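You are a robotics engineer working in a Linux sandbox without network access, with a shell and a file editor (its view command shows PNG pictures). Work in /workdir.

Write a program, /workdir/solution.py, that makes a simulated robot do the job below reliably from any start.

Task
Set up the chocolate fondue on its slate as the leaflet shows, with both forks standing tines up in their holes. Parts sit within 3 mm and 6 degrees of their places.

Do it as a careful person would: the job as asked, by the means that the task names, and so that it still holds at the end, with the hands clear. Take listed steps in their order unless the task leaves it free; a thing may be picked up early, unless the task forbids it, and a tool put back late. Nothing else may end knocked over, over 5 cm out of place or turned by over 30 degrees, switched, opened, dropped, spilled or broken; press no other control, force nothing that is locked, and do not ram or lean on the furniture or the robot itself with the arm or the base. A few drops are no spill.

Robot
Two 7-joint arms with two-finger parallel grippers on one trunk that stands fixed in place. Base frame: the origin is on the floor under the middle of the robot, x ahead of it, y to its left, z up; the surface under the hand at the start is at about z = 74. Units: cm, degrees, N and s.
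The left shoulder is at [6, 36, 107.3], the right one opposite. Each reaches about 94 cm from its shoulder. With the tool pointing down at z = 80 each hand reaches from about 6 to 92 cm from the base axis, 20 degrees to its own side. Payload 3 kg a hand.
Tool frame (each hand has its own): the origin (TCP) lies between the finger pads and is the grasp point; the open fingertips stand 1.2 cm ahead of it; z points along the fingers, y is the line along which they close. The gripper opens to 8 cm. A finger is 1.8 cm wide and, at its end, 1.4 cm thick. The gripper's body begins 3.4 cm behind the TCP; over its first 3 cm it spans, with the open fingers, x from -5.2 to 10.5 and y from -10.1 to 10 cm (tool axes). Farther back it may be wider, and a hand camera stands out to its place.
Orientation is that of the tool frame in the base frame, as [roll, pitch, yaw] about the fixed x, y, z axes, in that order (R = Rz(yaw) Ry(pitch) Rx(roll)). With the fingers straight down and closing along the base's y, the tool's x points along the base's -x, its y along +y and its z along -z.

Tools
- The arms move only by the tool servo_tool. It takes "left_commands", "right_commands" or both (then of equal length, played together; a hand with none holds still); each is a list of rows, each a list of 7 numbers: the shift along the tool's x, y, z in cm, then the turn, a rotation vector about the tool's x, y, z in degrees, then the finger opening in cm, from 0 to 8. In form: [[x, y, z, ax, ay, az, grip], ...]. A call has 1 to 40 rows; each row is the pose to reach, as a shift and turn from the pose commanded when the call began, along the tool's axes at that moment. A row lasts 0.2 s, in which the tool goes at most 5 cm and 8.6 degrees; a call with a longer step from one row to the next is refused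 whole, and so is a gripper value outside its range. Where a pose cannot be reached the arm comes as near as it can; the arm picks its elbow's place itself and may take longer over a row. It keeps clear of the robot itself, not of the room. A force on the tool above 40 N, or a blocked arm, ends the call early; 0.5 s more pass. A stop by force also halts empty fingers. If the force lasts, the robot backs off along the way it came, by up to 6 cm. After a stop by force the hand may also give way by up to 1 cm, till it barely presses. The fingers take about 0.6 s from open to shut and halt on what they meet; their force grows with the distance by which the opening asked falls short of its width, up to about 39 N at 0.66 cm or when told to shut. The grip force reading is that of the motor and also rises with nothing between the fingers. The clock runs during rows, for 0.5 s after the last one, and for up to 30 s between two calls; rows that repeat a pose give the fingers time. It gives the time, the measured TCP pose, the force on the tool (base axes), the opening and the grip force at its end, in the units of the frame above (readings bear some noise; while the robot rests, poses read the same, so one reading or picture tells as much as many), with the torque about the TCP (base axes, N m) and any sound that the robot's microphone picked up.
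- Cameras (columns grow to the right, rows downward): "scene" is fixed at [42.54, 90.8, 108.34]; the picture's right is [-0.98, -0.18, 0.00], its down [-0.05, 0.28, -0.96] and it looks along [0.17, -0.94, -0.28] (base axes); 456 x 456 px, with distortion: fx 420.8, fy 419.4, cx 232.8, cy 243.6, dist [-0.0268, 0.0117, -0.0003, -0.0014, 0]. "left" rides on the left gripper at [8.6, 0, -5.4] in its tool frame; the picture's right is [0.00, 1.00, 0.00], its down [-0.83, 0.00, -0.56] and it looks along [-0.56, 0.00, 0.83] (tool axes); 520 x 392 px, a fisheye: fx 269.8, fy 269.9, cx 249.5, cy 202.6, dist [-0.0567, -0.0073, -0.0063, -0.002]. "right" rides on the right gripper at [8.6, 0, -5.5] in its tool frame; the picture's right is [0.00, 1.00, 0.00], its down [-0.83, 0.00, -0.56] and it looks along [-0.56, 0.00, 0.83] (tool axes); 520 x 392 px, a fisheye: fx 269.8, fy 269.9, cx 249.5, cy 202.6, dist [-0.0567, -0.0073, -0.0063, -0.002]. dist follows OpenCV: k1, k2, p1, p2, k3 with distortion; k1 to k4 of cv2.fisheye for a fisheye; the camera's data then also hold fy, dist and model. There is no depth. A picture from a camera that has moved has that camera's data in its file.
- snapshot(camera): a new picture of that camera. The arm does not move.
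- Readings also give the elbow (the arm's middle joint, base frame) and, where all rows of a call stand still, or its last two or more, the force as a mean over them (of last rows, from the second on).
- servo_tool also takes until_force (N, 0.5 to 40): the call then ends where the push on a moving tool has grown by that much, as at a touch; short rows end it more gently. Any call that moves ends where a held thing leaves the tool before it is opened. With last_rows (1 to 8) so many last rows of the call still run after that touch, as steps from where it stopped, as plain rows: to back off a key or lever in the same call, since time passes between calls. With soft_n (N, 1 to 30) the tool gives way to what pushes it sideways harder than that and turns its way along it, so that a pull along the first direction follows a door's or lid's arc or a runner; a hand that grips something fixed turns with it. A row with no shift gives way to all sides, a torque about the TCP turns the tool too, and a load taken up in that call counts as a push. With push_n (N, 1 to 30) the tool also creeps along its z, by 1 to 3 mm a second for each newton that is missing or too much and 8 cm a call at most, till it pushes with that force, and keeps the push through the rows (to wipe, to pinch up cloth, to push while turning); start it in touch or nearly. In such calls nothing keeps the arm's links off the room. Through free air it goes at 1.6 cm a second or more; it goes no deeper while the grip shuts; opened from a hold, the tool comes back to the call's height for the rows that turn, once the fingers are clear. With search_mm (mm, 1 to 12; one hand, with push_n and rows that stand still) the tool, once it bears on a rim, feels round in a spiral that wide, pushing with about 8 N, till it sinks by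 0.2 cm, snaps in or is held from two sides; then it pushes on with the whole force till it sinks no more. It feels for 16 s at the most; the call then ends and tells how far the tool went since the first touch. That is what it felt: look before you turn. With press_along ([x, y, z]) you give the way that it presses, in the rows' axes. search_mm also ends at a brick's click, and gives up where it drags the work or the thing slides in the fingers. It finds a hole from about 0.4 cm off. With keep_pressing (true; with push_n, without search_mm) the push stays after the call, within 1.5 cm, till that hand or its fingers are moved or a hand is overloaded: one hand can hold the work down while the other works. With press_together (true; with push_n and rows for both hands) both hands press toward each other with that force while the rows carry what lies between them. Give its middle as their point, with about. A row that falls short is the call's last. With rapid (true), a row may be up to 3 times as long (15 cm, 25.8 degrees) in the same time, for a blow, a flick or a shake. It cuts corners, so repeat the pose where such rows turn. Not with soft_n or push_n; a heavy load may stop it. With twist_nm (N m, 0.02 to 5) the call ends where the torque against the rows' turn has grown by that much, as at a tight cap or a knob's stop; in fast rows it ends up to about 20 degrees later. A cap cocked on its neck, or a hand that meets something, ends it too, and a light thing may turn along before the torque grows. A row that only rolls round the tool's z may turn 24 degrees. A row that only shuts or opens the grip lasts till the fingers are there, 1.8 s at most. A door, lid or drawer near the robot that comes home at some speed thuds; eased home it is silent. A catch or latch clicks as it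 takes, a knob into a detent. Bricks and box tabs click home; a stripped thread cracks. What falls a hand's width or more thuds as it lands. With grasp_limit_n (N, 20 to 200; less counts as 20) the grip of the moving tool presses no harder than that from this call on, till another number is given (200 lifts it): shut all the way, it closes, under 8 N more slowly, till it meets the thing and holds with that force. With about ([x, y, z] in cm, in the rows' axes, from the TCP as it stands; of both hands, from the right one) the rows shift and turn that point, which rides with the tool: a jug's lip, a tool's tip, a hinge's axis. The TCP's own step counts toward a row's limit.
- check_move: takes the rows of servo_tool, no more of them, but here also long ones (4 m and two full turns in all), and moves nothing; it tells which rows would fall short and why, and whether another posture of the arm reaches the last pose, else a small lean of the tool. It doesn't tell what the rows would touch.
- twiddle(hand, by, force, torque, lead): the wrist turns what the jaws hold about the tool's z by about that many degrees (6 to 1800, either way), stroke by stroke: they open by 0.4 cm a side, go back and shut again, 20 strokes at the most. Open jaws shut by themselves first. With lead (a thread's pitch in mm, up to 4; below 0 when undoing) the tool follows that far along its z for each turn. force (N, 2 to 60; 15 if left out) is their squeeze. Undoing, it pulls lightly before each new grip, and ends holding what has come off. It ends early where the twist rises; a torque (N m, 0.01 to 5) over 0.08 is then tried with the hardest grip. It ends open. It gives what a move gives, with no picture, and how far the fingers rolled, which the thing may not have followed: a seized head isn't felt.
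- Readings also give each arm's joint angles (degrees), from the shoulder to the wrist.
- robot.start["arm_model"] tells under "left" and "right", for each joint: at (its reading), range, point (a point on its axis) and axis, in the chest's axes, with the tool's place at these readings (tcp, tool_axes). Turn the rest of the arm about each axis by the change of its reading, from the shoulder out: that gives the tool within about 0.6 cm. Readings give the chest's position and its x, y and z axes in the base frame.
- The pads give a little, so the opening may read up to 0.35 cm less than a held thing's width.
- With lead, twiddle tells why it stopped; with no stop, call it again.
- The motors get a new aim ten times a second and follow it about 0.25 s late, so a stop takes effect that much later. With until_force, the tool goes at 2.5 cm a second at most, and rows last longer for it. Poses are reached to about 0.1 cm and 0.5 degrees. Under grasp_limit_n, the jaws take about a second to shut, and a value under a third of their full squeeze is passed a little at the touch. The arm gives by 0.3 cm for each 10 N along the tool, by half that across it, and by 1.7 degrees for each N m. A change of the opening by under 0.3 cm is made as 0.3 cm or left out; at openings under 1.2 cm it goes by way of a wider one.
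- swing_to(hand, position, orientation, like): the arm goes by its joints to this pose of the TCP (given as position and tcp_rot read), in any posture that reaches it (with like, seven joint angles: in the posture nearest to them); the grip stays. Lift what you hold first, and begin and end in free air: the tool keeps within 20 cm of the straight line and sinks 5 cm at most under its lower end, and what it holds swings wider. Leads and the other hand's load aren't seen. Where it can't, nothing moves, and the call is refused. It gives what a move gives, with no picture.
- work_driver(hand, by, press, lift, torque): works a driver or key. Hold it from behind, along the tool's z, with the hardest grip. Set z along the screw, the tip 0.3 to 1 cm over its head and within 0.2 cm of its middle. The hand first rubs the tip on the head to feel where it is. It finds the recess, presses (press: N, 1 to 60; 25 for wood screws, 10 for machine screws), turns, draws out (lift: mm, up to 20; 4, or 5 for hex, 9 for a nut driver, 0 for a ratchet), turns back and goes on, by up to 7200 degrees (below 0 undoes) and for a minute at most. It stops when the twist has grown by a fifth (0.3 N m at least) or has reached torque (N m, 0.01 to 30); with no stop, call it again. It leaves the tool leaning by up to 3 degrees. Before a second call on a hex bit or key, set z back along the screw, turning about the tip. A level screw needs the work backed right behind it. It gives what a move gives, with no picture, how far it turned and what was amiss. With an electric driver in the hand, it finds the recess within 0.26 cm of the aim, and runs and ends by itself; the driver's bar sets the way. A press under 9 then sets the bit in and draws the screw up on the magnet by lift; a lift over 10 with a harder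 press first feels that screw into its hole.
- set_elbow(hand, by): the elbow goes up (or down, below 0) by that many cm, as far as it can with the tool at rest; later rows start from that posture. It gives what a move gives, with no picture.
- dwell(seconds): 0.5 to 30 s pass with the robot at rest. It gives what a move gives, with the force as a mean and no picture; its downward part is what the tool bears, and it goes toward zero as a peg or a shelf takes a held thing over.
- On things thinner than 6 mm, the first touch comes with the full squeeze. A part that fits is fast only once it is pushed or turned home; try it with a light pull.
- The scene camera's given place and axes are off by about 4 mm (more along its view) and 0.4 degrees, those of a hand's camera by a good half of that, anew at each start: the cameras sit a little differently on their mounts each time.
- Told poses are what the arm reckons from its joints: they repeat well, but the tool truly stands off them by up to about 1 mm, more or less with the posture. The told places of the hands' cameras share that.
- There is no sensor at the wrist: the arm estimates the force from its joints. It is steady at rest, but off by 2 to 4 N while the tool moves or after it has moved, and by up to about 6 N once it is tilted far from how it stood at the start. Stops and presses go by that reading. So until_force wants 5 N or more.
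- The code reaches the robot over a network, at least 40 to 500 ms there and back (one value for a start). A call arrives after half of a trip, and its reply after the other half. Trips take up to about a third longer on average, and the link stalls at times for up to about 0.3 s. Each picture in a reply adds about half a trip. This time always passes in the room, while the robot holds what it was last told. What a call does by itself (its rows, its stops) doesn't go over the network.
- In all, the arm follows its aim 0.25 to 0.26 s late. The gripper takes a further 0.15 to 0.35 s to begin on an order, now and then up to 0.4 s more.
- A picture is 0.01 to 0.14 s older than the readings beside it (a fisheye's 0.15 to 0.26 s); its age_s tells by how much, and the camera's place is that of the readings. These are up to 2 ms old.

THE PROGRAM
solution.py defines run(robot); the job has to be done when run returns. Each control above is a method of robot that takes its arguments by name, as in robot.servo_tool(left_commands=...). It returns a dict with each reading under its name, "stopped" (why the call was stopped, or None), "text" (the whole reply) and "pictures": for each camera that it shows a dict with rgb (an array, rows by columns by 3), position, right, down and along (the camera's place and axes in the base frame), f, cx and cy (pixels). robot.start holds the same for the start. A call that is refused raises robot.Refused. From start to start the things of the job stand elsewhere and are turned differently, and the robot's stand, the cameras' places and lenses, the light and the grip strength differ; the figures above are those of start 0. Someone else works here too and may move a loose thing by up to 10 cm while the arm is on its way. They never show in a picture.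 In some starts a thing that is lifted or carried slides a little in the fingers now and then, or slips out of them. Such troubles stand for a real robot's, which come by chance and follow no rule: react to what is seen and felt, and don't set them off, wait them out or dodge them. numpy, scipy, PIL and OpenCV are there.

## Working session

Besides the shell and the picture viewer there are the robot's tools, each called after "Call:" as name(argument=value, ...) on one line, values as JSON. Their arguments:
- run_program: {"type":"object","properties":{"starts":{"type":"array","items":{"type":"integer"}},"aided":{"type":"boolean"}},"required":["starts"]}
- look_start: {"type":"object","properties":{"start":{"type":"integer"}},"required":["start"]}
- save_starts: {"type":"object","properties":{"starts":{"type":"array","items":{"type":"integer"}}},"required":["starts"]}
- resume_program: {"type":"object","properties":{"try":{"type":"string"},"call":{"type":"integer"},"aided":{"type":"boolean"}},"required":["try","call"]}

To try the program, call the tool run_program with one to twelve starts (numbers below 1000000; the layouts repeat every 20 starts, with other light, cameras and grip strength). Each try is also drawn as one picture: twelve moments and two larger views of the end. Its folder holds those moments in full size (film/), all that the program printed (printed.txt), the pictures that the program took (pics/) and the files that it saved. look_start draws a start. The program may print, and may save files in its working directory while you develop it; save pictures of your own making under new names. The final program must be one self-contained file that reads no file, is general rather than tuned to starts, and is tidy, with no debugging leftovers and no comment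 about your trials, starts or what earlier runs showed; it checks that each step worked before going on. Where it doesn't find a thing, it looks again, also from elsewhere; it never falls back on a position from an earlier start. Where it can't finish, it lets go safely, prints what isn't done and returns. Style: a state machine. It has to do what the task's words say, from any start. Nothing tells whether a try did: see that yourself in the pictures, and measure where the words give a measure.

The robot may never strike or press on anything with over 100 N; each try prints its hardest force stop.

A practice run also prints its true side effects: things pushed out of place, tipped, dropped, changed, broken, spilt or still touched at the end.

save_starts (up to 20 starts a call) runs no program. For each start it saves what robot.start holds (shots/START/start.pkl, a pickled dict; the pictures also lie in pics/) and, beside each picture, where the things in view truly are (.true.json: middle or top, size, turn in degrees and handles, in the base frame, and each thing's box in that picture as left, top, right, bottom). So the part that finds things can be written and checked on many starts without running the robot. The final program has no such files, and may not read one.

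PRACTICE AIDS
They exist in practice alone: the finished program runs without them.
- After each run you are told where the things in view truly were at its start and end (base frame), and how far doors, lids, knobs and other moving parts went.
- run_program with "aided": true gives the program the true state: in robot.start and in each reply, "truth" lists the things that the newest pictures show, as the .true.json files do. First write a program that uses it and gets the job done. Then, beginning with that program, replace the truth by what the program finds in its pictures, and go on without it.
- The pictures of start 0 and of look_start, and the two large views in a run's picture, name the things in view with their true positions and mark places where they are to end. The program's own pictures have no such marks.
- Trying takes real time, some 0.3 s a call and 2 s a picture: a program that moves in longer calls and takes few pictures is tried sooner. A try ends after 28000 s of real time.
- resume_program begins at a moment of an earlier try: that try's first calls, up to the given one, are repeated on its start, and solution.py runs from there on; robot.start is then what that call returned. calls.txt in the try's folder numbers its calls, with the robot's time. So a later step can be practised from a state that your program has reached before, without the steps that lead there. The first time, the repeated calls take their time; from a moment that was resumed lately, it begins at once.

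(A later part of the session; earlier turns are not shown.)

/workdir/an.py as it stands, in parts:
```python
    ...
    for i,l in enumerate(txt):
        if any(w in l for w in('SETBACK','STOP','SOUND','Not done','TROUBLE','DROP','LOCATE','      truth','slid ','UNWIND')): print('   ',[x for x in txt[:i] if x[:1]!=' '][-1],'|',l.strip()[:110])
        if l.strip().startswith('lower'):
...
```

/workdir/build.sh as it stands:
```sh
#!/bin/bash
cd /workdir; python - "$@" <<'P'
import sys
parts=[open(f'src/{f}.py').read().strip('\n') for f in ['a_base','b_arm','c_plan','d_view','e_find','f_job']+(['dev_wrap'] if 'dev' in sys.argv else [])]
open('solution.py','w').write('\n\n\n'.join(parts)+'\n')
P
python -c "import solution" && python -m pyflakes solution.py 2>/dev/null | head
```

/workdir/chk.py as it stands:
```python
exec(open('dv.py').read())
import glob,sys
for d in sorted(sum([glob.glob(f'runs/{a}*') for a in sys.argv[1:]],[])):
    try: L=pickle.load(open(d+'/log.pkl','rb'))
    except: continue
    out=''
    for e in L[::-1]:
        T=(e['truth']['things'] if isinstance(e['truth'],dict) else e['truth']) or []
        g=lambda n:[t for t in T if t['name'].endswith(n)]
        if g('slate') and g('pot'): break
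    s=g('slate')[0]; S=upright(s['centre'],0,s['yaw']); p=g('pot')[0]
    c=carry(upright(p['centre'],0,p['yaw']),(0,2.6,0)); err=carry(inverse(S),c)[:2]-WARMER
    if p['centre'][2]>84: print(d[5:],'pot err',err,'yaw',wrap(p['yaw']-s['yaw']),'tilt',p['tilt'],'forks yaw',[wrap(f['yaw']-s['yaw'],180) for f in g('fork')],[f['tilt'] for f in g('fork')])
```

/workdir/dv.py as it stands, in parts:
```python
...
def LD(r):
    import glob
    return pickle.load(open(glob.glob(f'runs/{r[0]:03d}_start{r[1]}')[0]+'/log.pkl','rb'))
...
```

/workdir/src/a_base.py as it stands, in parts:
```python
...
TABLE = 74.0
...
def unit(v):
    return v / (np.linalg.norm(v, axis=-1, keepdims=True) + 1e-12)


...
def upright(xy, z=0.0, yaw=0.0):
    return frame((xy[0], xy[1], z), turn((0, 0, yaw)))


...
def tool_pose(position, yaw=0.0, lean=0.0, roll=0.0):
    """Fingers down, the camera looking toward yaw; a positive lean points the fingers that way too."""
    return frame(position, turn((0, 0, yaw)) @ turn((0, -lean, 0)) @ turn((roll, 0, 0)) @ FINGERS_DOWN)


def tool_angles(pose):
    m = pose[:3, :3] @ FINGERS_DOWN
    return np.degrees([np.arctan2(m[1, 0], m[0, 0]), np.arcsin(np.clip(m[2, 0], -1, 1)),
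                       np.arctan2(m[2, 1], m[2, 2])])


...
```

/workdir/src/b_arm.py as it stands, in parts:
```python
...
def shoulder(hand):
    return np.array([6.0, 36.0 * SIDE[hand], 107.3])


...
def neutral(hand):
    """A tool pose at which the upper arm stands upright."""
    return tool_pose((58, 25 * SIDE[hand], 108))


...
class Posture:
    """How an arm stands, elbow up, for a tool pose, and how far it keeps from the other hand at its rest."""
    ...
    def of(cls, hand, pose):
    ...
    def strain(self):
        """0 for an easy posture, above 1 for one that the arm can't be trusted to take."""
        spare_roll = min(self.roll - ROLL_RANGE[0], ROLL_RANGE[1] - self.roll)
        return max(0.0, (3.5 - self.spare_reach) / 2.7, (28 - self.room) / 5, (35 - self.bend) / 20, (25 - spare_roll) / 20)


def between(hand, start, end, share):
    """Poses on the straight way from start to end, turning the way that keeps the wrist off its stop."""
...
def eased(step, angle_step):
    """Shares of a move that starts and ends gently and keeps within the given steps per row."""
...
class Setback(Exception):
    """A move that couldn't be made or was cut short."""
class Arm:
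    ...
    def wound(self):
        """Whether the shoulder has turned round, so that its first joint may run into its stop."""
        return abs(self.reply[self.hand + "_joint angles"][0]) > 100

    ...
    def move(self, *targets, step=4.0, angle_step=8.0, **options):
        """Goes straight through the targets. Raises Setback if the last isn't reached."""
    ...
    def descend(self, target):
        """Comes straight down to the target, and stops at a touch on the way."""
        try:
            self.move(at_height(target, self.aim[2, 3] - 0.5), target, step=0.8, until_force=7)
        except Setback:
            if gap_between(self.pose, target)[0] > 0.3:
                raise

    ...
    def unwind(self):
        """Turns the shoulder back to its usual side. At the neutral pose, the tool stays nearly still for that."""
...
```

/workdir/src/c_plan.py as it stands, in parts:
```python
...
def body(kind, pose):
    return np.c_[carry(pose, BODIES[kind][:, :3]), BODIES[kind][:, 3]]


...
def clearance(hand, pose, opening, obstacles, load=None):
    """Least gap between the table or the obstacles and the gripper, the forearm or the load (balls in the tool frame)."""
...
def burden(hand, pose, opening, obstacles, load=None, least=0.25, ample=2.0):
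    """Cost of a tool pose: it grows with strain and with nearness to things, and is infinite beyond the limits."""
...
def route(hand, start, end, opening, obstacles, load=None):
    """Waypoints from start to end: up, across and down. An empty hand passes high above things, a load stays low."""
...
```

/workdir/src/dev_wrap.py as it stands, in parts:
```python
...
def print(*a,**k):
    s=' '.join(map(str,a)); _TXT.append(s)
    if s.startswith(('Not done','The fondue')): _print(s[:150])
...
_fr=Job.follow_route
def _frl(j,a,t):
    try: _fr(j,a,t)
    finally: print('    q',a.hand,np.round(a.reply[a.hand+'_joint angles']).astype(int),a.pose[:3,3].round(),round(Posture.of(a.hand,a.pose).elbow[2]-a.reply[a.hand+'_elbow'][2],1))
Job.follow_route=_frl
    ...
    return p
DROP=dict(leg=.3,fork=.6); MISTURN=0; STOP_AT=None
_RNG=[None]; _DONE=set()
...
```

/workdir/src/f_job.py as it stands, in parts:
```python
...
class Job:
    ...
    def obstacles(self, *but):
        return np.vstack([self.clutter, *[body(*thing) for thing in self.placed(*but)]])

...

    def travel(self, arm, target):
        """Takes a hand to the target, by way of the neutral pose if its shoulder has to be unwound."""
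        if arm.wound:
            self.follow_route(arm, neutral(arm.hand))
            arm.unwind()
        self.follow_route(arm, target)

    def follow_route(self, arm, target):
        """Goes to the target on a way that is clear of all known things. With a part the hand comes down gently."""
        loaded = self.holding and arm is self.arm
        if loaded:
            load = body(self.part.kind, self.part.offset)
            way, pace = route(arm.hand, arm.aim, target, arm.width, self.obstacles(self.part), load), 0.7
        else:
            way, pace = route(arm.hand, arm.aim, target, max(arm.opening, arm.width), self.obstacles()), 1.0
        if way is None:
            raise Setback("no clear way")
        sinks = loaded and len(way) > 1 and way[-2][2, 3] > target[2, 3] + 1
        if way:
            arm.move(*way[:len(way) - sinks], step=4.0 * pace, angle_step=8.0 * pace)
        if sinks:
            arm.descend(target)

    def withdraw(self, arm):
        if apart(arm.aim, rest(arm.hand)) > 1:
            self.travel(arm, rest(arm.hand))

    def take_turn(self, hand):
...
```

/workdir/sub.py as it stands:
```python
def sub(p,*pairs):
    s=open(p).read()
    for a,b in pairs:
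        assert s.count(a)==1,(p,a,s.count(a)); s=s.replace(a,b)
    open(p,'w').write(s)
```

```bash
cd /workdir && tail -32 runs/022_start187/dev.txt | cut -c1-175; echo; sed -n '/^search fork 1/,$p' runs/022_start186/dev.txt | grep -v "locate fork\*\|audit" | cut -c1-175 | head -50
```

```text
lift fork 1 t421.9
    [62] measure_hold fork s0.66/53 [ 0.04  0.04  0.    0.34 -0.37 -0.  ]
    [62] measure_hold fork* s0.57/53 [ 0.02  0.03 -0.05  0.34 -0.21  0.  ]
carry fork 1 t423.8
    DROP fork 10 21 [76.18 -1.18 79.27]
    SETBACK forced drop
recover fork 1 t429.3
choose fork 1 t434.3
search fork 1 t434.3
    q right [   4   49   37   75  -53   58 -105] [76. -1. 96.] 2.0
    SETBACK no clear way
recover fork 1 t434.3
choose fork 1 t434.3
search fork 1 t434.3
    q right [   4   49   37   75  -53   58 -105] [76. -1. 96.] 2.0
    SETBACK no clear way
recover fork 1 t434.3
choose fork 1 t434.3
search fork 1 t434.3
    q right [   4   49   37   75  -53   58 -105] [76. -1. 96.] 2.0
    SETBACK no clear way
recover fork 1 t434.3
choose fork 1 t434.3
search fork 1 t434.3
    q right [   4   49   37   75  -53   58 -105] [76. -1. 96.] 2.0
    SETBACK no clear way
recover fork 1 t434.3
choose fork 1 t434.3
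give_up fork 1 t434.3
park fork 1 t434.3
    q right [-27 -42  25 152  18  68 -15] [ 40. -35. 108.] 1.5
Not done: fork 1, fork 2 (no clear way).

search fork 1 t453.4
    q right [12 29 11 98 -7 55 71] [ 68. -11.  95.] 0.1
    q right [  4  30  21  97 -13  55   5] [ 68. -11.  95.] 0.4
    q right [ -7  33  34  97 -22  57 -60] [ 68. -11.  95.] 1.2
    LOCATE fork 3 0.5 136 [ 72.13 -15.54  75.96] [-0.1  -0.27  0.96]
      truth [([71.4, -17.8, 83.8], -79.0, 19), ([73.1, -20.9, 83.3], -80.0, 0)]
    q right [-24 -42  23 152  16  68 -13] [ 40. -35. 108.] 1.2
    q left [ 75 -24 -50 130 -20  67  36] [ 50.  20. 110.] 1.7
    q left [ 52 -54 -43 151 -34  76  32] [ 40.  35. 108.] 6.1
    q right [-24 -18  45 128  14  66  14] [ 50. -16. 110.] 0.7
    q right [-24 -42  23 152  16  68 -13] [ 40. -35. 108.] 1.3
    q left [ 70  27 -60  96  25  72   5] [ 66.  14. 108.] 2.0
    q left [ 54 -55 -44 151 -36  77  34] [ 40.  35. 108.] 6.8
    q right [-19  21  46  96 -16  70  30] [ 66. -14. 108.] 0.8
    LOCATE fork 4 0.76 181 [ 72.3  -15.52  75.93] [-0.13 -0.29  0.95]
      truth [([71.4, -17.8, 83.8], -79.0, 19), ([73.1, -20.9, 83.3], -80.0, 0)]
    cpu 37.4
choose fork 1 t508.1
    plan fork 1 right [ 73.07 -20.92  75.2 ] [-80.3 -22.    0. ] [-157.18  -22.      0.  ] 9.5
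approach fork 1 t508.1
    q right [-18  37  32  94   4  54  86] [ 73. -21.  94.] 1.1
    [71] relocate holder* s0.95/141 [-0.01 -0.03  0.    0.    0.    0.02]
    SETBACK stopped in row 7 (right hand): the force on the tool changed by as much as was asked; the commanded pose now lies on the row's line, as far along as the tool got
recover fork 1 t539.5
choose fork 1 t541.4
    plan fork 1 right [ 73.07 -20.95  75.2 ] [99.71 15.    0.  ] [22.82 15.    0.  ] 9.8
sight fork 1 t541.4
    q right [ 10  53  36  73 -40  51  31] [72.  9. 93.] 2.1
    [72] measure_base slate s0.74/89 [-0.01  0.14  0.   -0.   -0.    0.03]
approach fork 1 t546.3
    q right [-38  53  62  92 -34  61 -71] [ 73. -21.  94.] 6.3
    [73] relocate holder* s0.73/138 [0.06 0.   0.   0.   0.   0.12]
    SETBACK stopped in row 6 (right hand): the force on the tool changed by as much as was asked; the commanded pose now lies on the row's line, as far along as the tool got
recover fork 1 t554.2
choose fork 1 t556.0
    plan fork 1 right [ 73.13 -20.94  75.2 ] [-80.16 -15.     0.  ] [-157.15  -15.      0.  ] 10.8
sight fork 1 t556.0
    q right [  -1   65   60   71  -64   62 -142] [71.  9. 93.] 6.0
    [74] measure_base slate s0.71/163 [-0.05  0.03  0.02  0.   -0.   -0.29]
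approach fork 1 t561.0
    q right [-21  39  37  93  -9  56  94] [ 73. -21.  94.] 1.6
    [75] relocate holder* s0.93/141 [-0.03  0.02  0.    0.    0.   -0.01]
    SETBACK stopped in row 7 (right hand): the force on the tool changed by as much as was asked; the commanded pose now lies on the row's line, as far along as the tool got
recover fork 1 t575.1
choose fork 1 t576.9
    plan fork 1 right [ 73.1  -20.91  75.2 ] [99.82 15.    0.  ] [22.56 15.    0.  ] 12.5
sight fork 1 t576.9
    q right [  8  55  41  72 -45  53  34] [72.  9. 93.] 2.7
    [76] measure_base slate s0.81/90 [ 0.04 -0.02 -0.   -0.    0.    0.21]
approach fork 1 t581.9
```

```bash
cd /workdir && cat > t38.py <<'P'
exec(open('dv.py').read()); exec(open('src/f_job.py').read())
np.set_printoptions(precision=2,suppress=True)
e=LD((22,187))[-1]
things=[(k,p) for i,(k,p,b) in enumerate(e['world']) if p is not None and i!=e['part']]
obs=np.vstack([e['clutter']]+[body(*t) for t in things])
print(tool_angles(e['pose']),e['pose'][:3,3])
import re
print([l for l in open('runs/022_start187/dev.txt') if 'plan' in l][-1])
for yaw in (100,120,140,150):
  st=tool_pose((76,-1,96),yaw)
  spot=upright((76.18,-1.18),79); toward=unit((shoulder('right')-spot[:3,3])*(1,1,0))
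  for y in (-45,):
    pose=next(p for p in (tool_pose((*(spot[:3,3]+b*toward)[:2],TABLE+r),y) for b in (4,8,12,16,20) for r in (21,25)) if burden('right',p,2.4,obs,least=2.,ample=2.1)<3)
    ps=between('right',st,pose,eased(1.5,6))
    print(yaw,pose[:3,3],max(Posture.of('right',p).strain() for p in ps),min(clearance('right',p,2.4,obs) for p in ps),route('right',st,pose,2.4,obs) is not None, route('right',st,neutral('right'),2.4,obs) is not None,route('right',neutral('right'),pose,2.4,obs) is not None)
P
python t38.py
```

```text
[117.2 -22.    0.3] [ 71.81 -21.65  91.8 ]
    plan fork 1 right [ 71.88 -21.67  75.2 ] [117.28 -22.     0.  ] [172.27 -22.     0.  ] 3.8

100 [72.6  -2.96 95.  ] 0.5845368140599252 9.386847954056734 True True True
120 [72.6  -2.96 95.  ] 0.5874974047782399 9.25591516612329 True True True
140 [72.6  -2.96 95.  ] 0.5899028888009217 9.522207670525992 True True True
150 [72.6  -2.96 95.  ] 0.5912707146736998 9.634917630615165 True True True
```

```bash
cd /workdir && cat >> t38.py <<'P'
for yaw,lean in ((140,-22),(145,-22),(150,-22)):
    st=tool_pose((76,-1,96),yaw,lean); ps=between('right',st,pose,eased(1.5,6))
    print(yaw,[round(Posture.of('right',p).strain(),1) for p in ps][::3],min(clearance('right',p,2.4,obs) for p in ps),route('right',st,pose,2.4,obs) is not None, route('right',st,neutral('right'),2.4,obs) is not None)
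P
python t38.py | tail -3
```

```text
140 [0.0, np.float64(0.4), np.float64(0.9), np.float64(1.3), np.float64(1.5), np.float64(1.4), np.float64(1.1), np.float64(0.7), np.float64(0.2), 0.0, 0.0, 0.0] 9.406737240867443 False True
145 [0.0, np.float64(0.2), np.float64(0.8), np.float64(1.2), np.float64(1.4), np.float64(1.4), np.float64(1.1), np.float64(0.7), np.float64(0.3), 0.0, 0.0, 0.0] 9.47465603277781 False True
150 [0.0, 0.0, np.float64(0.6), np.float64(1.0), np.float64(1.3), np.float64(1.3), np.float64(1.2), np.float64(0.8), np.float64(0.4), 0.0, 0.0, 0.0] 9.545392669167958 False True
```

```bash
cd /workdir && python - <<'P'
from sub import sub
s=open('src/f_job.py').read()
a=s.index('    def travel(self'); b=s.index('    def withdraw(')
s=s[:a]+'''    def travel(self, arm, target):
        """Takes a hand to the target: by way of the neutral pose, if there is no direct way or the shoulder is wound."""
        if not arm.wound and self.follow_route(arm, target):
            return
        if self.follow_route(arm, neutral(arm.hand)) and arm.wound:
            arm.unwind()
        if not self.follow_route(arm, target):
            raise Setback("no clear way")

    def follow_route(self, arm, target):
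        """Goes to the target clear of all known things, and tells whether there was such a way. A load comes down gently."""
        loaded = self.holding and arm is self.arm
        if loaded:
            load = body(self.part.kind, self.part.offset)
            way, pace = route(arm.hand, arm.aim, target, arm.width, self.obstacles(self.part), load), 0.7
        else:
            way, pace = route(arm.hand, arm.aim, target, max(arm.opening, arm.width), self.obstacles()), 1.0
        if way is None:
            return False
        sinks = loaded and len(way) > 1 and way[-2][2, 3] > target[2, 3] + 1
        if way:
            arm.move(*way[:len(way) - sinks], step=4.0 * pace, angle_step=8.0 * pace)
        if sinks:
            arm.descend(target)
        return True

'''+s[b:]
open('src/f_job.py','w').write(s)
sub('src/dev_wrap.py',("try: _fr(j,a,t)\n","try:\n        r=_fr(j,a,t)\n        if not r: print('    NOWAY',t[:3,3],tool_angles(t))\n        return r\n"),("DROP=dict(leg=.3,fork=.6)","DROP={}"))
sub('an.py',("'UNWIND'","'UNWIND','NOWAY'"))
P
./build.sh dev
```

```text
(no output)
```

Call:
run_program(starts=[200,201,202,203,204,205,206,207,208,209,210,211], aided=true)

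```text
start 200: the program ran to its end; ended at 411 s after 211 calls; force stops 0; side effects: none; picture: runs/023_start200/film.png
truly, at the start (base frame, cm): fondue slate middle [69.2, 9.4, 75.0], turned -32.0 degrees; warmer leg middle [60.9, -7.2, 79.6], turned -75.0 degrees; warmer leg middle [62.3, -12.6, 79.6], turned -75.0 degrees; warmer leg middle [56.3, -11.3, 79.6], turned -75.0 degrees; fondue fork middle [66.3, -5.8, 83.3], turned -75.0 degrees; fondue fork middle [67.7, -11.2, 83.3], turned -75.0 degrees; warmer candle middle [47.4, 6.8, 74.9], turned 64.0 degrees; warmer ring middle [51.9, 32.3, 74.5], turned -15.0 degrees; fondue pot middle [70.8, 29.7, 76.9], turned 97.0 degrees; grooved post middle [71.0, -33.4, 82.1], turned 180.0 degrees; fork holder middle [61.6, -9.9, 75.3], turned -75.0 degrees; grooved post middle [66.0, -37.4, 82.1], turned 90.0 degrees; grooved post middle [81.0, -33.4, 82.1], turned 90.0 degrees; grooved post middle [76.0, -37.4, 82.1], turned 90.0 degrees; lamp roof middle [83.5, -22.2, 77.3], turned -92.0 degrees; post holder middle [73.5, -35.4, 75.2], turned -90.0 degrees
truly, at the end (base frame, cm): fondue slate middle [69.2, 9.4, 75.0], turned -32.0 degrees; warmer leg middle [62.4, 13.7, 79.0], turned 178.0 degrees; warmer leg middle [66.1, 6.7, 79.0], turned 177.0 degrees; fondue fork middle [78.1, 7.9, 82.7], turned -32.0 degrees; fondue fork middle [74.3, 2.0, 82.7], turned -32.0 degrees; warmer candle middle [66.3, 11.2, 76.3], turned 62.0 degrees; warmer ring middle [66.3, 11.3, 82.5], turned -33.0 degrees; fondue pot middle [64.7, 9.1, 85.2], turned -34.0 degrees; grooved post middle [66.0, -37.4, 82.1], turned 90.0 degrees; grooved post middle [71.0, -33.4, 82.1], turned 180.0 degrees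; chimney cap middle [63.3, -46.8, 75.0], turned -90.0 degrees; grooved post middle [76.0, -37.4, 82.1], turned 90.0 degrees
The fondue is set up.

start 201: the program ran to its end; ended at 437 s after 230 calls; force stops 0; side effects: none; picture: runs/023_start201/film.png
truly, at the start (base frame, cm): fondue slate middle [61.0, 1.1, 75.0], turned 158.0 degrees; warmer leg middle [66.4, -15.9, 79.6], turned -118.0 degrees; warmer leg middle [63.8, -20.9, 79.6], turned -118.0 degrees; warmer leg middle [60.3, -15.8, 79.6], turned -118.0 degrees; fondue fork middle [71.3, -18.5, 83.3], turned -118.0 degrees; fondue fork middle [68.7, -23.5, 83.3], turned -118.0 degrees; warmer candle middle [81.7, -0.9, 74.9], turned 73.0 degrees; warmer ring middle [55.4, 20.8, 74.5], turned -115.0 degrees; fondue pot middle [76.0, 20.9, 76.9], turned 86.0 degrees; fork holder middle [65.1, -18.4, 75.3], turned -118.0 degrees; grooved post middle [71.0, -42.4, 82.1], turned 90.0 degrees; grooved post middle [76.0, -38.4, 82.1], turned 180.0 degrees; grooved post middle [81.0, -42.4, 82.1], turned 90.0 degrees
truly, at the end (base frame, cm): fondue slate middle [61.0, 1.1, 75.0], turned 158.0 degrees; warmer leg middle [68.5, -1.9, 79.0], turned -81.0 degrees; warmer leg middle [63.6, 4.3, 79.0], turned -173.0 degrees; warmer leg middle [60.7, -3.0, 79.0], turned -37.0 degrees; fondue fork middle [52.0, 0.9, 82.7], turned 158.0 degrees; fondue fork middle [54.6, 7.4, 82.7], turned 158.0 degrees; warmer candle middle [64.3, -0.3, 76.3], turned 141.0 degrees; warmer ring middle [64.3, -0.3, 82.5], turned -82.0 degrees; fondue pot middle [65.3, 2.1, 85.2], turned 157.0 degrees; grooved post middle [71.0, -42.4, 82.1], turned 90.0 degrees; fork holder middle [65.2,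 -18.4, 75.3], turned -118.0 degrees; grooved post middle [76.0, -38.4, 82.1], turned 180.0 degrees
The fondue is set up.

start 202: the program ran to its end; ended at 432 s after 221 calls; force stops 0; side effects: none; picture: runs/023_start202/film.png
truly, at the start (base frame, cm): fondue slate middle [65.0, 0.8, 75.0], turned -79.0 degrees; warmer leg middle [63.7, -17.6, 79.6], turned -106.0 degrees; warmer leg middle [62.2, -23.0, 79.6], turned -106.0 degrees; warmer leg middle [57.7, -18.7, 79.6], turned -106.0 degrees; fondue fork middle [69.0, -19.2, 83.3], turned -106.0 degrees; fondue fork middle [67.4, -24.5, 83.3], turned -106.0 degrees; warmer candle middle [50.7, -8.4, 74.9], turned 14.0 degrees; warmer ring middle [50.7, 24.4, 74.5], turned -112.0 degrees; fondue pot middle [70.3, 21.9, 76.9], turned -175.0 degrees; grooved post middle [66.0, -42.4, 82.1], turned 90.0 degrees; fork holder middle [62.9, -20.3, 75.3], turned -106.0 degrees; grooved post middle [71.0, -38.4, 82.1], turned 180.0 degrees; grooved post middle [76.0, -42.4, 82.1], turned 90.0 degrees
truly, at the end (base frame, cm): fondue slate middle [65.0, 0.8, 75.0], turned -79.0 degrees; warmer leg middle [63.5, 8.7, 79.0], turned -19.0 degrees; warmer leg middle [60.9, 1.2, 79.0], turned -66.0 degrees; warmer leg middle [68.7, 2.7, 79.0], turned -34.0 degrees; fondue fork middle [70.0, -6.7, 82.7], turned -79.0 degrees; fondue fork middle [63.1, -8.0, 82.7], turned -79.0 degrees; warmer candle middle [64.4, 4.2, 76.3], turned 25.0 degrees; warmer ring middle [64.3, 4.3, 82.5], turned -79.0 degrees; fondue pot middle [61.8, 3.8, 85.2], turned -78.0 degrees; grooved post middle [66.0, -42.4, 82.1], turned 90.0 degrees; grooved post middle [71.0, -38.4, 82.1], turned 180.0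 degrees; fork holder middle [62.8, -20.3, 75.3], turned -106.0 degrees; chimney cap middle [63.3, -51.8, 75.0], turned -90.0 degrees
The fondue is set up.

start 203: the program ran to its end; ended at 478 s after 220 calls; force stops 0; side effects: none; picture: runs/023_start203/film.png
truly, at the start (base frame, cm): fondue slate middle [72.3, -0.5, 75.0], turned 156.0 degrees; warmer leg middle [66.8, -20.3, 79.6], turned -65.0 degrees; warmer leg middle [69.2, -25.3, 79.6], turned -65.0 degrees; warmer leg middle [63.0, -25.1, 79.6], turned -65.0 degrees; fondue fork middle [71.8, -17.9, 83.3], turned -65.0 degrees; fondue fork middle [74.2, -23.0, 83.3], turned -65.0 degrees; warmer candle middle [52.0, 1.4, 74.9], turned 66.0 degrees; warmer ring middle [60.5, 18.2, 74.5], turned -92.0 degrees; fondue pot middle [77.0, 18.7, 76.9], turned -92.0 degrees; fork holder middle [68.0, -22.8, 75.3], turned -65.0 degrees; grooved post middle [76.0, -43.4, 82.1], turned 180.0 degrees; grooved post middle [71.0, -47.4, 82.1], turned 90.0 degrees; grooved post middle [81.0, -47.4, 82.1], turned 90.0 degrees; grooved post middle [86.0, -43.4, 82.1], turned 90.0 degrees; post holder middle [78.5, -45.4, 75.2], turned -90.0 degrees; lamp roof middle [88.5, -32.2, 77.3], turned -92.0 degrees
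truly, at the end (base frame, cm): fondue slate middle [72.3, -0.5, 75.0], turned 156.0 degrees; warmer leg middle [75.0, 2.7, 79.0], turned -24.0 degrees; warmer leg middle [79.7, -3.8, 79.0], turned -100.0 degrees; warmer leg middle [71.8, -4.6, 79.0], turned -39.0 degrees; fondue fork middle [63.3, -0.3, 82.7], turned 156.0 degrees; fondue fork middle [66.2, 6.1, 82.7], turned 156.0 degrees; warmer candle middle [75.6, -1.9, 76.3], turned -164.0 degrees; warmer ring middle [75.5, -2.0, 82.5], turned -84.0 degrees; fondue pot middle [76.5, 0.5, 85.2], turned 155.0 degrees; grooved post middle [71.0, -47.4, 82.1], turned 90.0 degrees; fork holder middle [68.0, -22.6, 75.3], turned -66.0 degrees
The fondue is set up.

start 204: the program ran to its end; ended at 460 s after 225 calls; force stops 0; side effects: none; picture: runs/023_start204/film.png
truly, at the start (base frame, cm): fondue slate middle [72.2, -1.1, 75.0], turned -7.0 degrees; warmer leg middle [57.3, -16.3, 79.6], turned -88.0 degrees; warmer leg middle [57.5, -21.9, 79.6], turned -88.0 degrees; warmer leg middle [51.9, -19.3, 79.6], turned -88.0 degrees; fondue fork middle [62.8, -16.0, 83.3], turned -88.0 degrees; fondue fork middle [63.0, -21.6, 83.3], turned -88.0 degrees; warmer candle middle [55.6, -2.5, 74.9], turned 71.0 degrees; warmer ring middle [53.7, 26.2, 74.5], turned -52.0 degrees; fondue pot middle [72.3, 18.0, 76.9], turned 171.0 degrees; grooved post middle [71.0, -38.4, 82.1], turned 180.0 degrees; grooved post middle [66.0, -42.4, 82.1], turned 90.0 degrees; fork holder middle [57.4, -19.1, 75.3], turned -88.0 degrees; grooved post middle [76.0, -42.4, 82.1], turned 90.0 degrees; grooved post middle [81.0, -38.4, 82.1], turned 90.0 degrees; post holder middle [73.5, -40.4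, 75.2], turned -90.0 degrees; lamp roof middle [83.5, -27.2, 77.3], turned -92.0 degrees
truly, at the end (base frame, cm): fondue slate middle [72.2, -1.1, 75.0], turned -7.0 degrees; warmer leg middle [64.2, -0.2, 79.0], turned 38.0 degrees; warmer leg middle [70.5, -4.9, 79.0], turned -101.0 degrees; warmer leg middle [71.5, 3.0, 79.0], turned 23.0 degrees; fondue fork middle [80.9, 1.4, 82.7], turned -6.0 degrees; fondue fork middle [80.0, -5.6, 82.7], turned 173.0 degrees; warmer candle middle [68.8, -0.7, 76.3], turned 49.0 degrees; warmer ring middle [68.7, -0.7, 82.5], turned -126.0 degrees; fondue pot middle [68.4, -3.4, 85.2], turned -8.0 degrees; grooved post middle [66.0, -42.4, 82.1], turned 90.0 degrees; fork holder middle [57.4, -19.1, 75.3], turned -87.0 degrees; grooved post middle [71.0, -38.4, 82.1], turned 180.0 degrees; chimney cap middle [63.3, -51.8, 75.0], turned -90.0 degrees; grooved post middle [76.0, -42.4, 82.1], turned 90.0 degrees
The fondue is set up.

start 205: the program ran to its end; ended at 469 s after 227 calls; force stops 0; side effects: none; picture: runs/023_start205/film.png
truly, at the start (base frame, cm): fondue slate middle [59.1, 2.3, 75.0], turned -3.0 degrees; warmer leg middle [70.4, -20.5, 79.6], turned -99.0 degrees; warmer leg middle [69.6, -26.0, 79.6], turned -99.0 degrees; warmer leg middle [64.6, -22.4, 79.6], turned -99.0 degrees; fondue fork middle [75.9, -21.3, 83.3], turned -99.0 degrees; fondue fork middle [75.0, -26.8, 83.3], turned -99.0 degrees; warmer candle middle [55.1, -15.9, 74.9], turned -109.0 degrees; warmer ring middle [51.7, 21.2, 74.5], turned -90.0 degrees; fondue pot middle [72.2, 22.5, 76.9], turned -94.0 degrees; grooved post middle [71.0, -47.4, 82.1], turned 90.0 degrees; fork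 holder middle [70.0, -23.2, 75.3], turned -99.0 degrees; grooved post middle [76.0, -43.4, 82.1], turned 180.0 degrees; grooved post middle [81.0, -47.4, 82.1], turned 90.0 degrees
truly, at the end (base frame, cm): fondue slate middle [59.1, 2.3, 75.0], turned -3.0 degrees; warmer leg middle [51.1, 2.8, 79.0], turned 72.0 degrees; warmer leg middle [57.7, -1.6, 79.0], turned -18.0 degrees; warmer leg middle [58.2, 6.4, 79.0], turned -33.0 degrees; fondue fork middle [67.6, 5.4, 82.7], turned 177.0 degrees; fondue fork middle [67.2, -1.7, 82.7], turned 177.0 degrees; warmer candle middle [55.7, 2.6, 76.3], turned -67.0 degrees; warmer ring middle [55.7, 2.5, 82.5], turned -123.0 degrees; fondue pot middle [55.7, -0.1, 85.2], turned -2.0 degrees; grooved post middle [71.0, -47.4, 82.1], turned 90.0 degrees
The fondue is set up.

start 206: the program ran to its end; ended at 464 s after 243 calls; force stops 0; side effects: none; picture: runs/023_start206/film.png
truly, at the start (base frame, cm): fondue slate middle [65.3, 2.6, 75.0], turned 23.0 degrees; warmer leg middle [66.7, -16.3, 79.6], turned -80.0 degrees; warmer leg middle [67.6, -21.8, 79.6], turned -80.0 degrees; warmer leg middle [61.7, -20.0, 79.6], turned -80.0 degrees; fondue fork middle [72.1, -15.4, 83.3], turned -80.0 degrees; fondue fork middle [73.1, -20.9, 83.3], turned -80.0 degrees; warmer candle middle [48.2, -17.8, 74.9], turned -8.0 degrees; warmer ring middle [55.6, 26.0, 74.5], turned 90.0 degrees; fondue pot middle [72.9, 22.2, 76.9], turned -107.0 degrees; grooved post middle [66.0, -42.4, 82.1], turned 90.0 degrees; grooved post middle [71.0, -38.4, 82.1], turned 180.0 degrees; fork holder middle [67.2, -19.1, 75.3], turned -80.0 degrees; grooved post middle [76.0, -42.4, 82.1],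 turned 90.0 degrees; grooved post middle [81.0, -38.4, 82.1], turned 90.0 degrees; post holder middle [73.5, -40.4, 75.2], turned -90.0 degrees; chimney cap middle [63.3, -51.8, 75.0], turned -90.0 degrees
truly, at the end (base frame, cm): fondue slate middle [65.3, 2.6, 75.0], turned 23.0 degrees; warmer leg middle [57.9, -0.5, 79.0], turned 68.0 degrees; warmer leg middle [65.8, -1.5, 79.0], turned -52.0 degrees; warmer leg middle [62.7, 5.8, 79.0], turned -37.0 degrees; fondue fork middle [71.6, 9.1, 82.7], turned -158.0 degrees; fondue fork middle [74.3, 2.6, 82.7], turned -157.0 degrees; warmer candle middle [62.2, 1.3, 76.3], turned -1.0 degrees; warmer ring middle [62.1, 1.2, 82.5], turned 23.0 degrees; fondue pot middle [63.0, -1.2, 85.2], turned 23.0 degrees; grooved post middle [66.0, -42.4, 82.1], turned 90.0 degrees; grooved post middle [71.0, -38.4, 82.1], turned 180.0 degrees; chimney cap middle [63.3, -51.8, 75.0], turned -90.0 degrees
The fondue is set up.

start 207: the program ran to its end; ended at 473 s after 232 calls; force stops 0; side effects: none; picture: runs/023_start207/film.png
truly, at the start (base frame, cm): fondue slate middle [69.0, 2.5, 75.0], turned -8.0 degrees; warmer leg middle [64.4, -19.2, 79.6], turned -63.0 degrees; warmer leg middle [67.0, -24.2, 79.6], turned -63.0 degrees; warmer leg middle [60.8, -24.2, 79.6], turned -63.0 degrees; fondue fork middle [69.3, -16.7, 83.3], turned -63.0 degrees; fondue fork middle [71.9, -21.6, 83.3], turned -63.0 degrees; warmer candle middle [47.6, 4.0, 74.9], turned 143.0 degrees; warmer ring middle [50.3, 21.1, 74.5], turned 90.0 degrees; fondue pot middle [64.1, 21.4, 76.9], turned -176.0 degrees; grooved post middle [71.0, -38.4, 82.1], turned 180.0 degrees; grooved post middle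 [66.0, -42.4, 82.1], turned 90.0 degrees; fork holder middle [65.7, -21.7, 75.3], turned -63.0 degrees; grooved post middle [76.0, -42.4, 82.1], turned 90.0 degrees; grooved post middle [81.0, -38.4, 82.1], turned 90.0 degrees; post holder middle [73.5, -40.4, 75.2], turned -90.0 degrees; lamp roof middle [83.5, -27.2, 77.3], turned -92.0 degrees
truly, at the end (base frame, cm): fondue slate middle [69.0, 2.5, 75.0], turned -8.0 degrees; warmer leg middle [67.2, -1.3, 79.0], turned -97.0 degrees; warmer leg middle [61.0, 3.6, 79.0], turned -52.0 degrees; warmer leg middle [68.3, 6.6, 79.0], turned -37.0 degrees; fondue fork middle [77.6, 4.9, 82.7], turned -8.0 degrees; fondue fork middle [76.7, -2.1, 82.7], turned 172.0 degrees; warmer candle middle [65.5, 2.9, 76.3], turned 136.0 degrees; warmer ring middle [65.5, 2.9, 82.5], turned -8.0 degrees; fondue pot middle [65.3, 0.3, 85.2], turned -7.0 degrees; grooved post middle [66.0, -42.4, 82.1], turned 90.0 degrees; grooved post middle [71.0, -38.4, 82.1], turned 180.0 degrees; chimney cap middle [63.3, -51.8, 75.0], turned -90.0 degrees; fork holder middle [65.7, -21.7, 75.3], turned -63.0 degrees; grooved post middle [76.0, -42.4, 82.1], turned 90.0 degrees
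The fondue is set up.

start 208: the program ran to its end; ended at 393 s after 215 calls; force stops 0; side effects: none; picture: runs/023_start208/film.png
truly, at the start (base frame, cm): fondue slate middle [74.0, 5.0, 75.0], turned -158.0 degrees; warmer leg middle [60.5, -12.5, 79.6], turned -113.0 degrees; warmer leg middle [58.4, -17.7, 79.6], turned -113.0 degrees; warmer leg middle [54.4, -13.0, 79.6], turned -113.0 degrees; fondue fork middle [65.6, -14.7, 83.3], turned -113.0 degrees; fondue fork middle [63.4, -19.8, 83.3], turned -113.0 degrees; warmer candle middle [82.6, 22.1, 74.9], turned 119.0 degrees; warmer ring middle [50.9, 11.6, 74.5], turned 158.0 degrees; fondue pot middle [65.5, 29.3, 76.9], turned -76.0 degrees; grooved post middle [71.0, -37.4, 82.1], turned 90.0 degrees; fork holder middle [59.4, -15.1, 75.3], turned -113.0 degrees; grooved post middle [76.0, -33.4, 82.1], turned 180.0 degrees; grooved post middle [81.0, -37.4, 82.1], turned 90.0 degrees; grooved post middle [86.0, -33.4, 82.1], turned 90.0 degrees; post holder middle [78.5, -35.4, 75.2], turned -90.0 degrees; chimney cap middle [68.3, -46.8, 75.0], turned -90.0 degrees
truly, at the end (base frame, cm): fondue slate middle [74.0, 5.0, 75.0], turned -158.0 degrees; warmer leg middle [81.5, 8.1, 79.0], turned -83.0 degrees; warmer leg middle [73.6, 9.2, 79.0], turned -144.0 degrees; warmer leg middle [76.7, 1.8, 79.0], turned -114.0 degrees; fondue fork middle [67.7, -1.3, 82.7], turned -158.0 degrees; fondue fork middle [65.0, 5.1, 82.7], turned -158.0 degrees; warmer candle middle [77.2, 6.4, 76.3], turned 66.0 degrees; warmer ring middle [77.3, 6.4, 82.5], turned 83.0 degrees; fondue pot middle [76.3, 8.8, 85.2], turned -158.0 degrees; grooved post middle [71.0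, -37.4, 82.1], turned 90.0 degrees; fork holder middle [59.5, -15.1, 75.3], turned -113.0 degrees; grooved post middle [76.0, -33.4, 82.1], turned 180.0 degrees; chimney cap middle [68.3, -46.8, 75.0], turned -90.0 degrees
The fondue is set up.

start 209: the program ran to its end; ended at 415 s after 232 calls; force stops 0; side effects: none; picture: runs/023_start209/film.png
truly, at the start (base frame, cm): fondue slate middle [62.9, 2.3, 75.0], turned -92.0 degrees; warmer leg middle [62.6, -13.8, 79.6], turned -86.0 degrees; warmer leg middle [63.0, -19.4, 79.6], turned -86.0 degrees; warmer leg middle [57.3, -17.0, 79.6], turned -86.0 degrees; fondue fork middle [68.1, -13.5, 83.3], turned -86.0 degrees; fondue fork middle [68.5, -19.0, 83.3], turned -86.0 degrees; warmer candle middle [75.9, 9.3, 74.9], turned 48.0 degrees; warmer ring middle [50.5, 22.8, 74.5], turned 138.0 degrees; fondue pot middle [70.8, 25.1, 76.9], turned 136.0 degrees; fork holder middle [62.8, -16.6, 75.3], turned -86.0 degrees; grooved post middle [71.0, -38.4, 82.1], turned 180.0 degrees; grooved post middle [66.0, -42.4, 82.1], turned 90.0 degrees; grooved post middle [76.0, -42.4, 82.1], turned 90.0 degrees; grooved post middle [81.0, -38.4, 82.1], turned 90.0 degrees; post holder middle [73.5, -40.4, 75.2], turned -90.0 degrees; lamp roof middle [83.5, -27.2, 77.3], turned -92.0 degrees
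truly, at the end (base frame, cm): fondue slate middle [62.9, 2.3, 75.0], turned -92.0 degrees; warmer leg middle [63.2, 10.3, 79.0], turned 28.0 degrees; warmer leg middle [58.9, 3.6, 79.0], turned -48.0 degrees; warmer leg middle [66.9, 3.3, 79.0], turned -33.0 degrees; fondue fork middle [66.0, -6.2, 82.7], turned -93.0 degrees; fondue fork middle [59.1, -5.9, 82.7], turned -92.0 degrees; warmer candle middle [63.1, 5.7, 76.3], turned 30.0 degrees; warmer ring middle [63.0, 5.8, 82.5], turned 148.0 degrees; fondue pot middle [60.4, 5.9, 85.2], turned -93.0 degrees; grooved post middle [66.0, -42.4, 82.1], turned 90.0 degrees; grooved post middle [71.0, -38.4, 82.1], turned 180.0 degrees; chimney cap middle [63.3, -51.8, 75.0], turned -90.0 degrees; fork holder middle [62.8, -16.6, 75.3], turned -86.0 degrees
The fondue is set up.

start 210: the program ran to its end; ended at 439 s after 220 calls; force stops 0; side effects: none; picture: runs/023_start210/film.png
truly, at the start (base frame, cm): fondue slate middle [71.9, 1.0, 75.0], turned 179.0 degrees; warmer leg middle [75.8, -11.4, 79.6], turned -86.0 degrees; warmer leg middle [76.1, -17.0, 79.6], turned -86.0 degrees; warmer leg middle [70.5, -14.5, 79.6], turned -86.0 degrees; fondue fork middle [81.3, -11.0, 83.3], turned -86.0 degrees; fondue fork middle [81.6, -16.6, 83.3], turned -86.0 degrees; warmer candle middle [54.3, 0.9, 74.9], turned -166.0 degrees; warmer ring middle [54.0, 18.3, 74.5], turned 99.0 degrees; fondue pot middle [72.6, 16.7, 76.9], turned -93.0 degrees; grooved post middle [71.0, -47.4, 82.1], turned 90.0 degrees; grooved post middle [76.0, -43.4, 82.1], turned 180.0 degrees; fork holder middle [76.0, -14.2, 75.3], turned -86.0 degrees; grooved post middle [81.0, -47.4, 82.1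], turned 90.0 degrees; post holder middle [78.5, -45.4, 75.2], turned -90.0 degrees; grooved post middle [86.0, -43.4, 82.1], turned 90.0 degrees; chimney cap middle [68.3, -56.8, 75.0], turned -90.0 degrees
truly, at the end (base frame, cm): fondue slate middle [71.9, 1.0, 75.0], turned 179.0 degrees; warmer leg middle [80.0, 0.9, 79.0], turned 14.0 degrees; warmer leg middle [73.2, 5.0, 79.0], turned -91.0 degrees; warmer leg middle [73.1, -3.0, 79.0], turned -16.0 degrees; fondue fork middle [63.7, 4.6, 82.7], turned 179.0 degrees; fondue fork middle [63.5, -2.4, 82.7], turned 179.0 degrees; warmer candle middle [75.3, 0.9, 76.3], turned 103.0 degrees; warmer ring middle [75.4, 0.9, 82.5], turned 59.0 degrees; fondue pot middle [75.4, 3.6, 85.2], turned 178.0 degrees; grooved post middle [71.0, -47.4, 82.1], turned 90.0 degrees
The fondue is set up.

start 211: the program ran to its end; ended at 422 s after 239 calls; force stops 0; side effects: none; picture: runs/023_start211/film.png
truly, at the start (base frame, cm): fondue slate middle [68.7, -2.4, 75.0], turned 26.0 degrees; warmer leg middle [55.7, -27.6, 79.6], turned -69.0 degrees; warmer leg middle [57.7, -32.8, 79.6], turned -69.0 degrees; warmer leg middle [51.5, -32.2, 79.6], turned -69.0 degrees; fondue fork middle [60.8, -25.6, 83.3], turned -69.0 degrees; fondue fork middle [62.8, -30.8, 83.3], turned -69.0 degrees; warmer candle middle [48.1, -5.5, 74.9], turned 1.0 degrees; warmer ring middle [48.1, 10.0, 74.5], turned -5.0 degrees; fondue pot middle [75.1, 16.7, 76.9], turned 89.0 degrees; fork holder middle [56.7, -30.2, 75.3], turned -69.0 degrees; grooved post middle [66.0, -52.4, 82.1], turned 90.0 degrees; grooved post middle [71.0, -48.4, 82.1], turned 180.0 degrees; grooved post middle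 [76.0, -52.4, 82.1], turned 90.0 degrees; post holder middle [73.5, -50.4, 75.2], turned -90.0 degrees; grooved post middle [81.0, -48.4, 82.1], turned 90.0 degrees; chimney cap middle [63.3, -61.8, 75.0], turned -90.0 degrees
truly, at the end (base frame, cm): fondue slate middle [68.7, -2.4, 75.0], turned 26.0 degrees; warmer leg middle [69.4, -6.5, 79.0], turned -1.0 degrees; warmer leg middle [61.5, -5.9, 79.0], turned -34.0 degrees; warmer leg middle [65.9, 0.7, 79.0], turned -34.0 degrees; fondue fork middle [74.7, 4.4, 82.7], turned -155.0 degrees; fondue fork middle [77.8, -1.9, 82.7], turned -154.0 degrees; warmer candle middle [65.5, -3.8, 76.3], turned 27.0 degrees; warmer ring middle [65.6, -3.9, 82.5], turned -94.0 degrees; fondue pot middle [66.7, -6.3, 85.2], turned 25.0 degrees; fork holder middle [56.7, -30.4, 75.3], turned -68.0 degrees; grooved post middle [66.0, -52.4, 82.1], turned 90.0 degrees; grooved post middle [71.0, -48.4, 82.1], turned 180.0 degrees
The fondue is set up.
```

```bash
cd /workdir && python an.py 023 | cut -c1-165 | grep -v "      truth" ; python chk.py 023; python - <<'P'
import glob,re,numpy as np
for h in('left','right'):
    Q=np.array([[int(x) for x in re.findall(r'-?\d+',l.split('[')[1].split(']')[0])]+[float(l.split()[-1])] for f in glob.glob('runs/023*/dev.txt') for l in open(f) if l.startswith('    q '+h)])
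    print(h,Q.min(0),Q.max(0),len(Q))
P
```

```text
== runs/023_start200 70 pics; lowers 8
== runs/023_start201 71 pics; lowers 11
    insert fork 1 t349.0 | lower True [0.1  0.01 1.62] -> [0.1  0.11 1.46] [-0.3, 1.9, 1.4]
    insert fork 1 t349.0 | lower True [0.1  0.11 1.46] -> [0.13 0.11 1.45] [-1.3, 2.8, 1.8]
    feel fork 1 t360.9 | lower True [-1.04 -0.35  3.13] -> [-0.99 -0.31  1.45] [-0.5, 1.6, 0.7]
    feel fork 1 t360.9 | slid 0.04
== runs/023_start202 69 pics; lowers 8
== runs/023_start203 69 pics; lowers 8
    [12] align candle true offset in tool [ 0.   -0.    0.27] tilt 0 w 3.64
== runs/023_start204 73 pics; lowers 9
    insert leg 2 t162.5 | lower True [-0.01  0.02  1.16] -> [0.08 0.01 0.78] [-1.7, -0.2, 0.1]
    approach ring t228.6 | TROUBLE the ring has moved
== runs/023_start205 69 pics; lowers 10
    feel fork 1 t379.6 | lower True [1.02 0.05 3.18] -> [1.04 0.07 1.06] [-2.0, -0.7, 1.3]
    feel fork 1 t379.6 | slid 0.01
    feel fork 2 t425.7 | lower True [1.04 0.05 3.52] -> [1.13 0.02 0.98] [-1.8, -2.8, 0.8]
    feel fork 2 t425.7 | slid -0.01
== runs/023_start206 77 pics; lowers 8
    carry pot t277.6 | STOP stopped in row 7 (left hand): the held thing left the tool; the commanded pose is now the measured one
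    carry pot t277.6 | SETBACK stopped in row 7 (left hand): the held thing left the tool; the commanded pose is now the measured one
    search pot t285.5 | LOCATE pot 3 0.87 415 [78.21 20.28 74.03] [-0.01  0.    1.  ]
    search pot t285.5 | truth [([75.6, 20.2, 76.9], -91.0, 0)]
== runs/023_start207 69 pics; lowers 10
    insert leg 2 t175.2 | lower True [ 0.03 -0.02  1.2 ] -> [0.07 0.01 0.74] [-1.5, 0.2, -2.0]
    insert leg 3 t219.0 | lower True [-0.   -0.01  1.11] -> [-0.01  0.01  0.77] [2.1, 0.6, -0.7]
== runs/023_start208 69 pics; lowers 8
== runs/023_start209 70 pics; lowers 9
    feel fork 1 t343.9 | lower True [ 0.03 -1.16  2.04] -> [ 0.03 -1.15  1.02] [0.3, 0.1, -0.1]
    feel fork 1 t343.9 | slid -0.03
== runs/023_start210 69 pics; lowers 11
    insert leg 1 t117.0 | lower True [-0.02 -0.03  1.09] -> [-0.02 -0.03  0.78] [0.9, 0.5, -1.6]
    insert leg 2 t162.4 | lower True [ 0.02 -0.03  1.15] -> [ 0.03 -0.01  0.73] [0.7, 0.8, -1.9]
    insert leg 3 t205.8 | lower True [ 0.   -0.05  1.15] -> [ 0.05 -0.05  0.82] [0.4, -0.8, -0.9]
== runs/023_start211 70 pics; lowers 11
    insert leg 3 t200.3 | lower True [-0.02  0.1   1.17] -> [-0.05  0.07  0.78] [-1.4, 0.5, 0.6]
    insert ring t252.2 | lower True [-0.08 -0.02  1.22] -> [-0.05  0.1   0.79] [-0.8, -0.3, -2.2]
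    insert fork 2 t389.3 | lower True [-0.08 -0.09  1.68] -> [-0.   -0.08  1.39] [-1.8, 0.1, 0.0]
023_start200 pot err [-0.07 -0.04] yaw -2.0 tilt 0 forks yaw [0.0, 0.0] [0, 0]
023_start201 pot err [-0.07  0.06] yaw -1.0 tilt 0 forks yaw [0.0, 0.0] [0, 0]
023_start202 pot err [-0.1   0.03] yaw 1.0 tilt 0 forks yaw [0.0, 0.0] [0, 0]
023_start203 pot err [ 0.12 -0.02] yaw -1.0 tilt 0 forks yaw [0.0, 0.0] [0, 0]
023_start204 pot err [ 0.05 -0.15] yaw -1.0 tilt 0 forks yaw [1.0, 0.0] [0, 0]
023_start205 pot err [0.18 0.02] yaw 1.0 tilt 0 forks yaw [0.0, 0.0] [0, 0]
023_start206 pot err [-0.1  0. ] yaw 0.0 tilt 0 forks yaw [-1.0, 0.0] [0, 0]
023_start207 pot err [ 0.1  -0.09] yaw 1.0 tilt 0 forks yaw [0.0, 0.0] [0, 0]
023_start208 pot err [-0.06 -0.06] yaw 0.0 tilt 0 forks yaw [0.0, 0.0] [0, 0]
023_start209 pot err [ 0.03 -0.02] yaw -1.0 tilt 0 forks yaw [-1.0, 0.0] [0, 0]
023_start210 pot err [ 0.09 -0.06] yaw -1.0 tilt 0 forks yaw [0.0, 0.0] [0, 0]
023_start211 pot err [ 0.04 -0.03] yaw -1.0 tilt 0 forks yaw [-1.0, 0.0] [0, 0]
left [ -30.  -57.  -46.   57.  -38.   34. -140.   -0.] [ 73.   62.   49.  153.   37.   79.   76.    7.8] 238
right [-1.37e+02 -5.90e+01 -2.20e+01  5.60e+01 -5.10e+01  3.60e+01 -1.15e+02
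 -1.00e-01] [ 47.   71.  140.  153.   50.   75.   95.    8.5] 238
```

```bash
cd /workdir && cp -r src tmp/src_v16 && ./build.sh && python - <<'P'
import ast,re
s=open('solution.py').read(); t=ast.parse(s)
names=set()
for n in ast.walk(t):
    if isinstance(n,(ast.FunctionDef,ast.ClassDef)): names.add(n.name)
    if isinstance(n,ast.Name) and isinstance(n.ctx,ast.Store) and n.id.isupper(): names.add(n.id)
    if isinstance(n,ast.Attribute) and isinstance(n.ctx,ast.Store): names.add(n.attr)
    if isinstance(n,ast.alias): names.add(n.asname or n.name)
print([n for n in sorted(names) if len(re.findall(r'\b'+n+r'\b',s))<2])
print([(i+1,len(l)) for i,l in enumerate(s.split('\n')) if len(l)>120], len(s.split('\n')))
P
python -m pyflakes solution.py; grep -n "#" solution.py | grep -v "# ---"
```

```text
['RECESS_RADIUS', 'align', 'approach', 'check', 'choose', 'feel', 'give_up', 'hand_over', 'inspect', 'lift', 'look_around', 'park', 'put_back', 'recover', 'release', 'search']
[(187, 124), (293, 124), (386, 122), (461, 122), (484, 123), (492, 122), (494, 124), (497, 122), (501, 122), (515, 122), (567, 123), (577, 125), (593, 124), (680, 124), (901, 124), (1116, 121), (1144, 125), (1235, 125), (1338, 121), (1551, 121), (1560, 125), (1640, 122), (1894, 121), (1909, 122)] 1945
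617:# An outline is an array with a row per edge point: place (3), tangent (3, the thing's inside on its left),
618:# the change of colour expected from inside to outside (3, zeros for any change) and a weight.
1079:# For each kind: height and shape of its top, the turns to match its colours at, further turns to fit its outline at.
1387:# Spreads expected in x, y, z and the turns about them.
python3.13: No module named pyflakes
```

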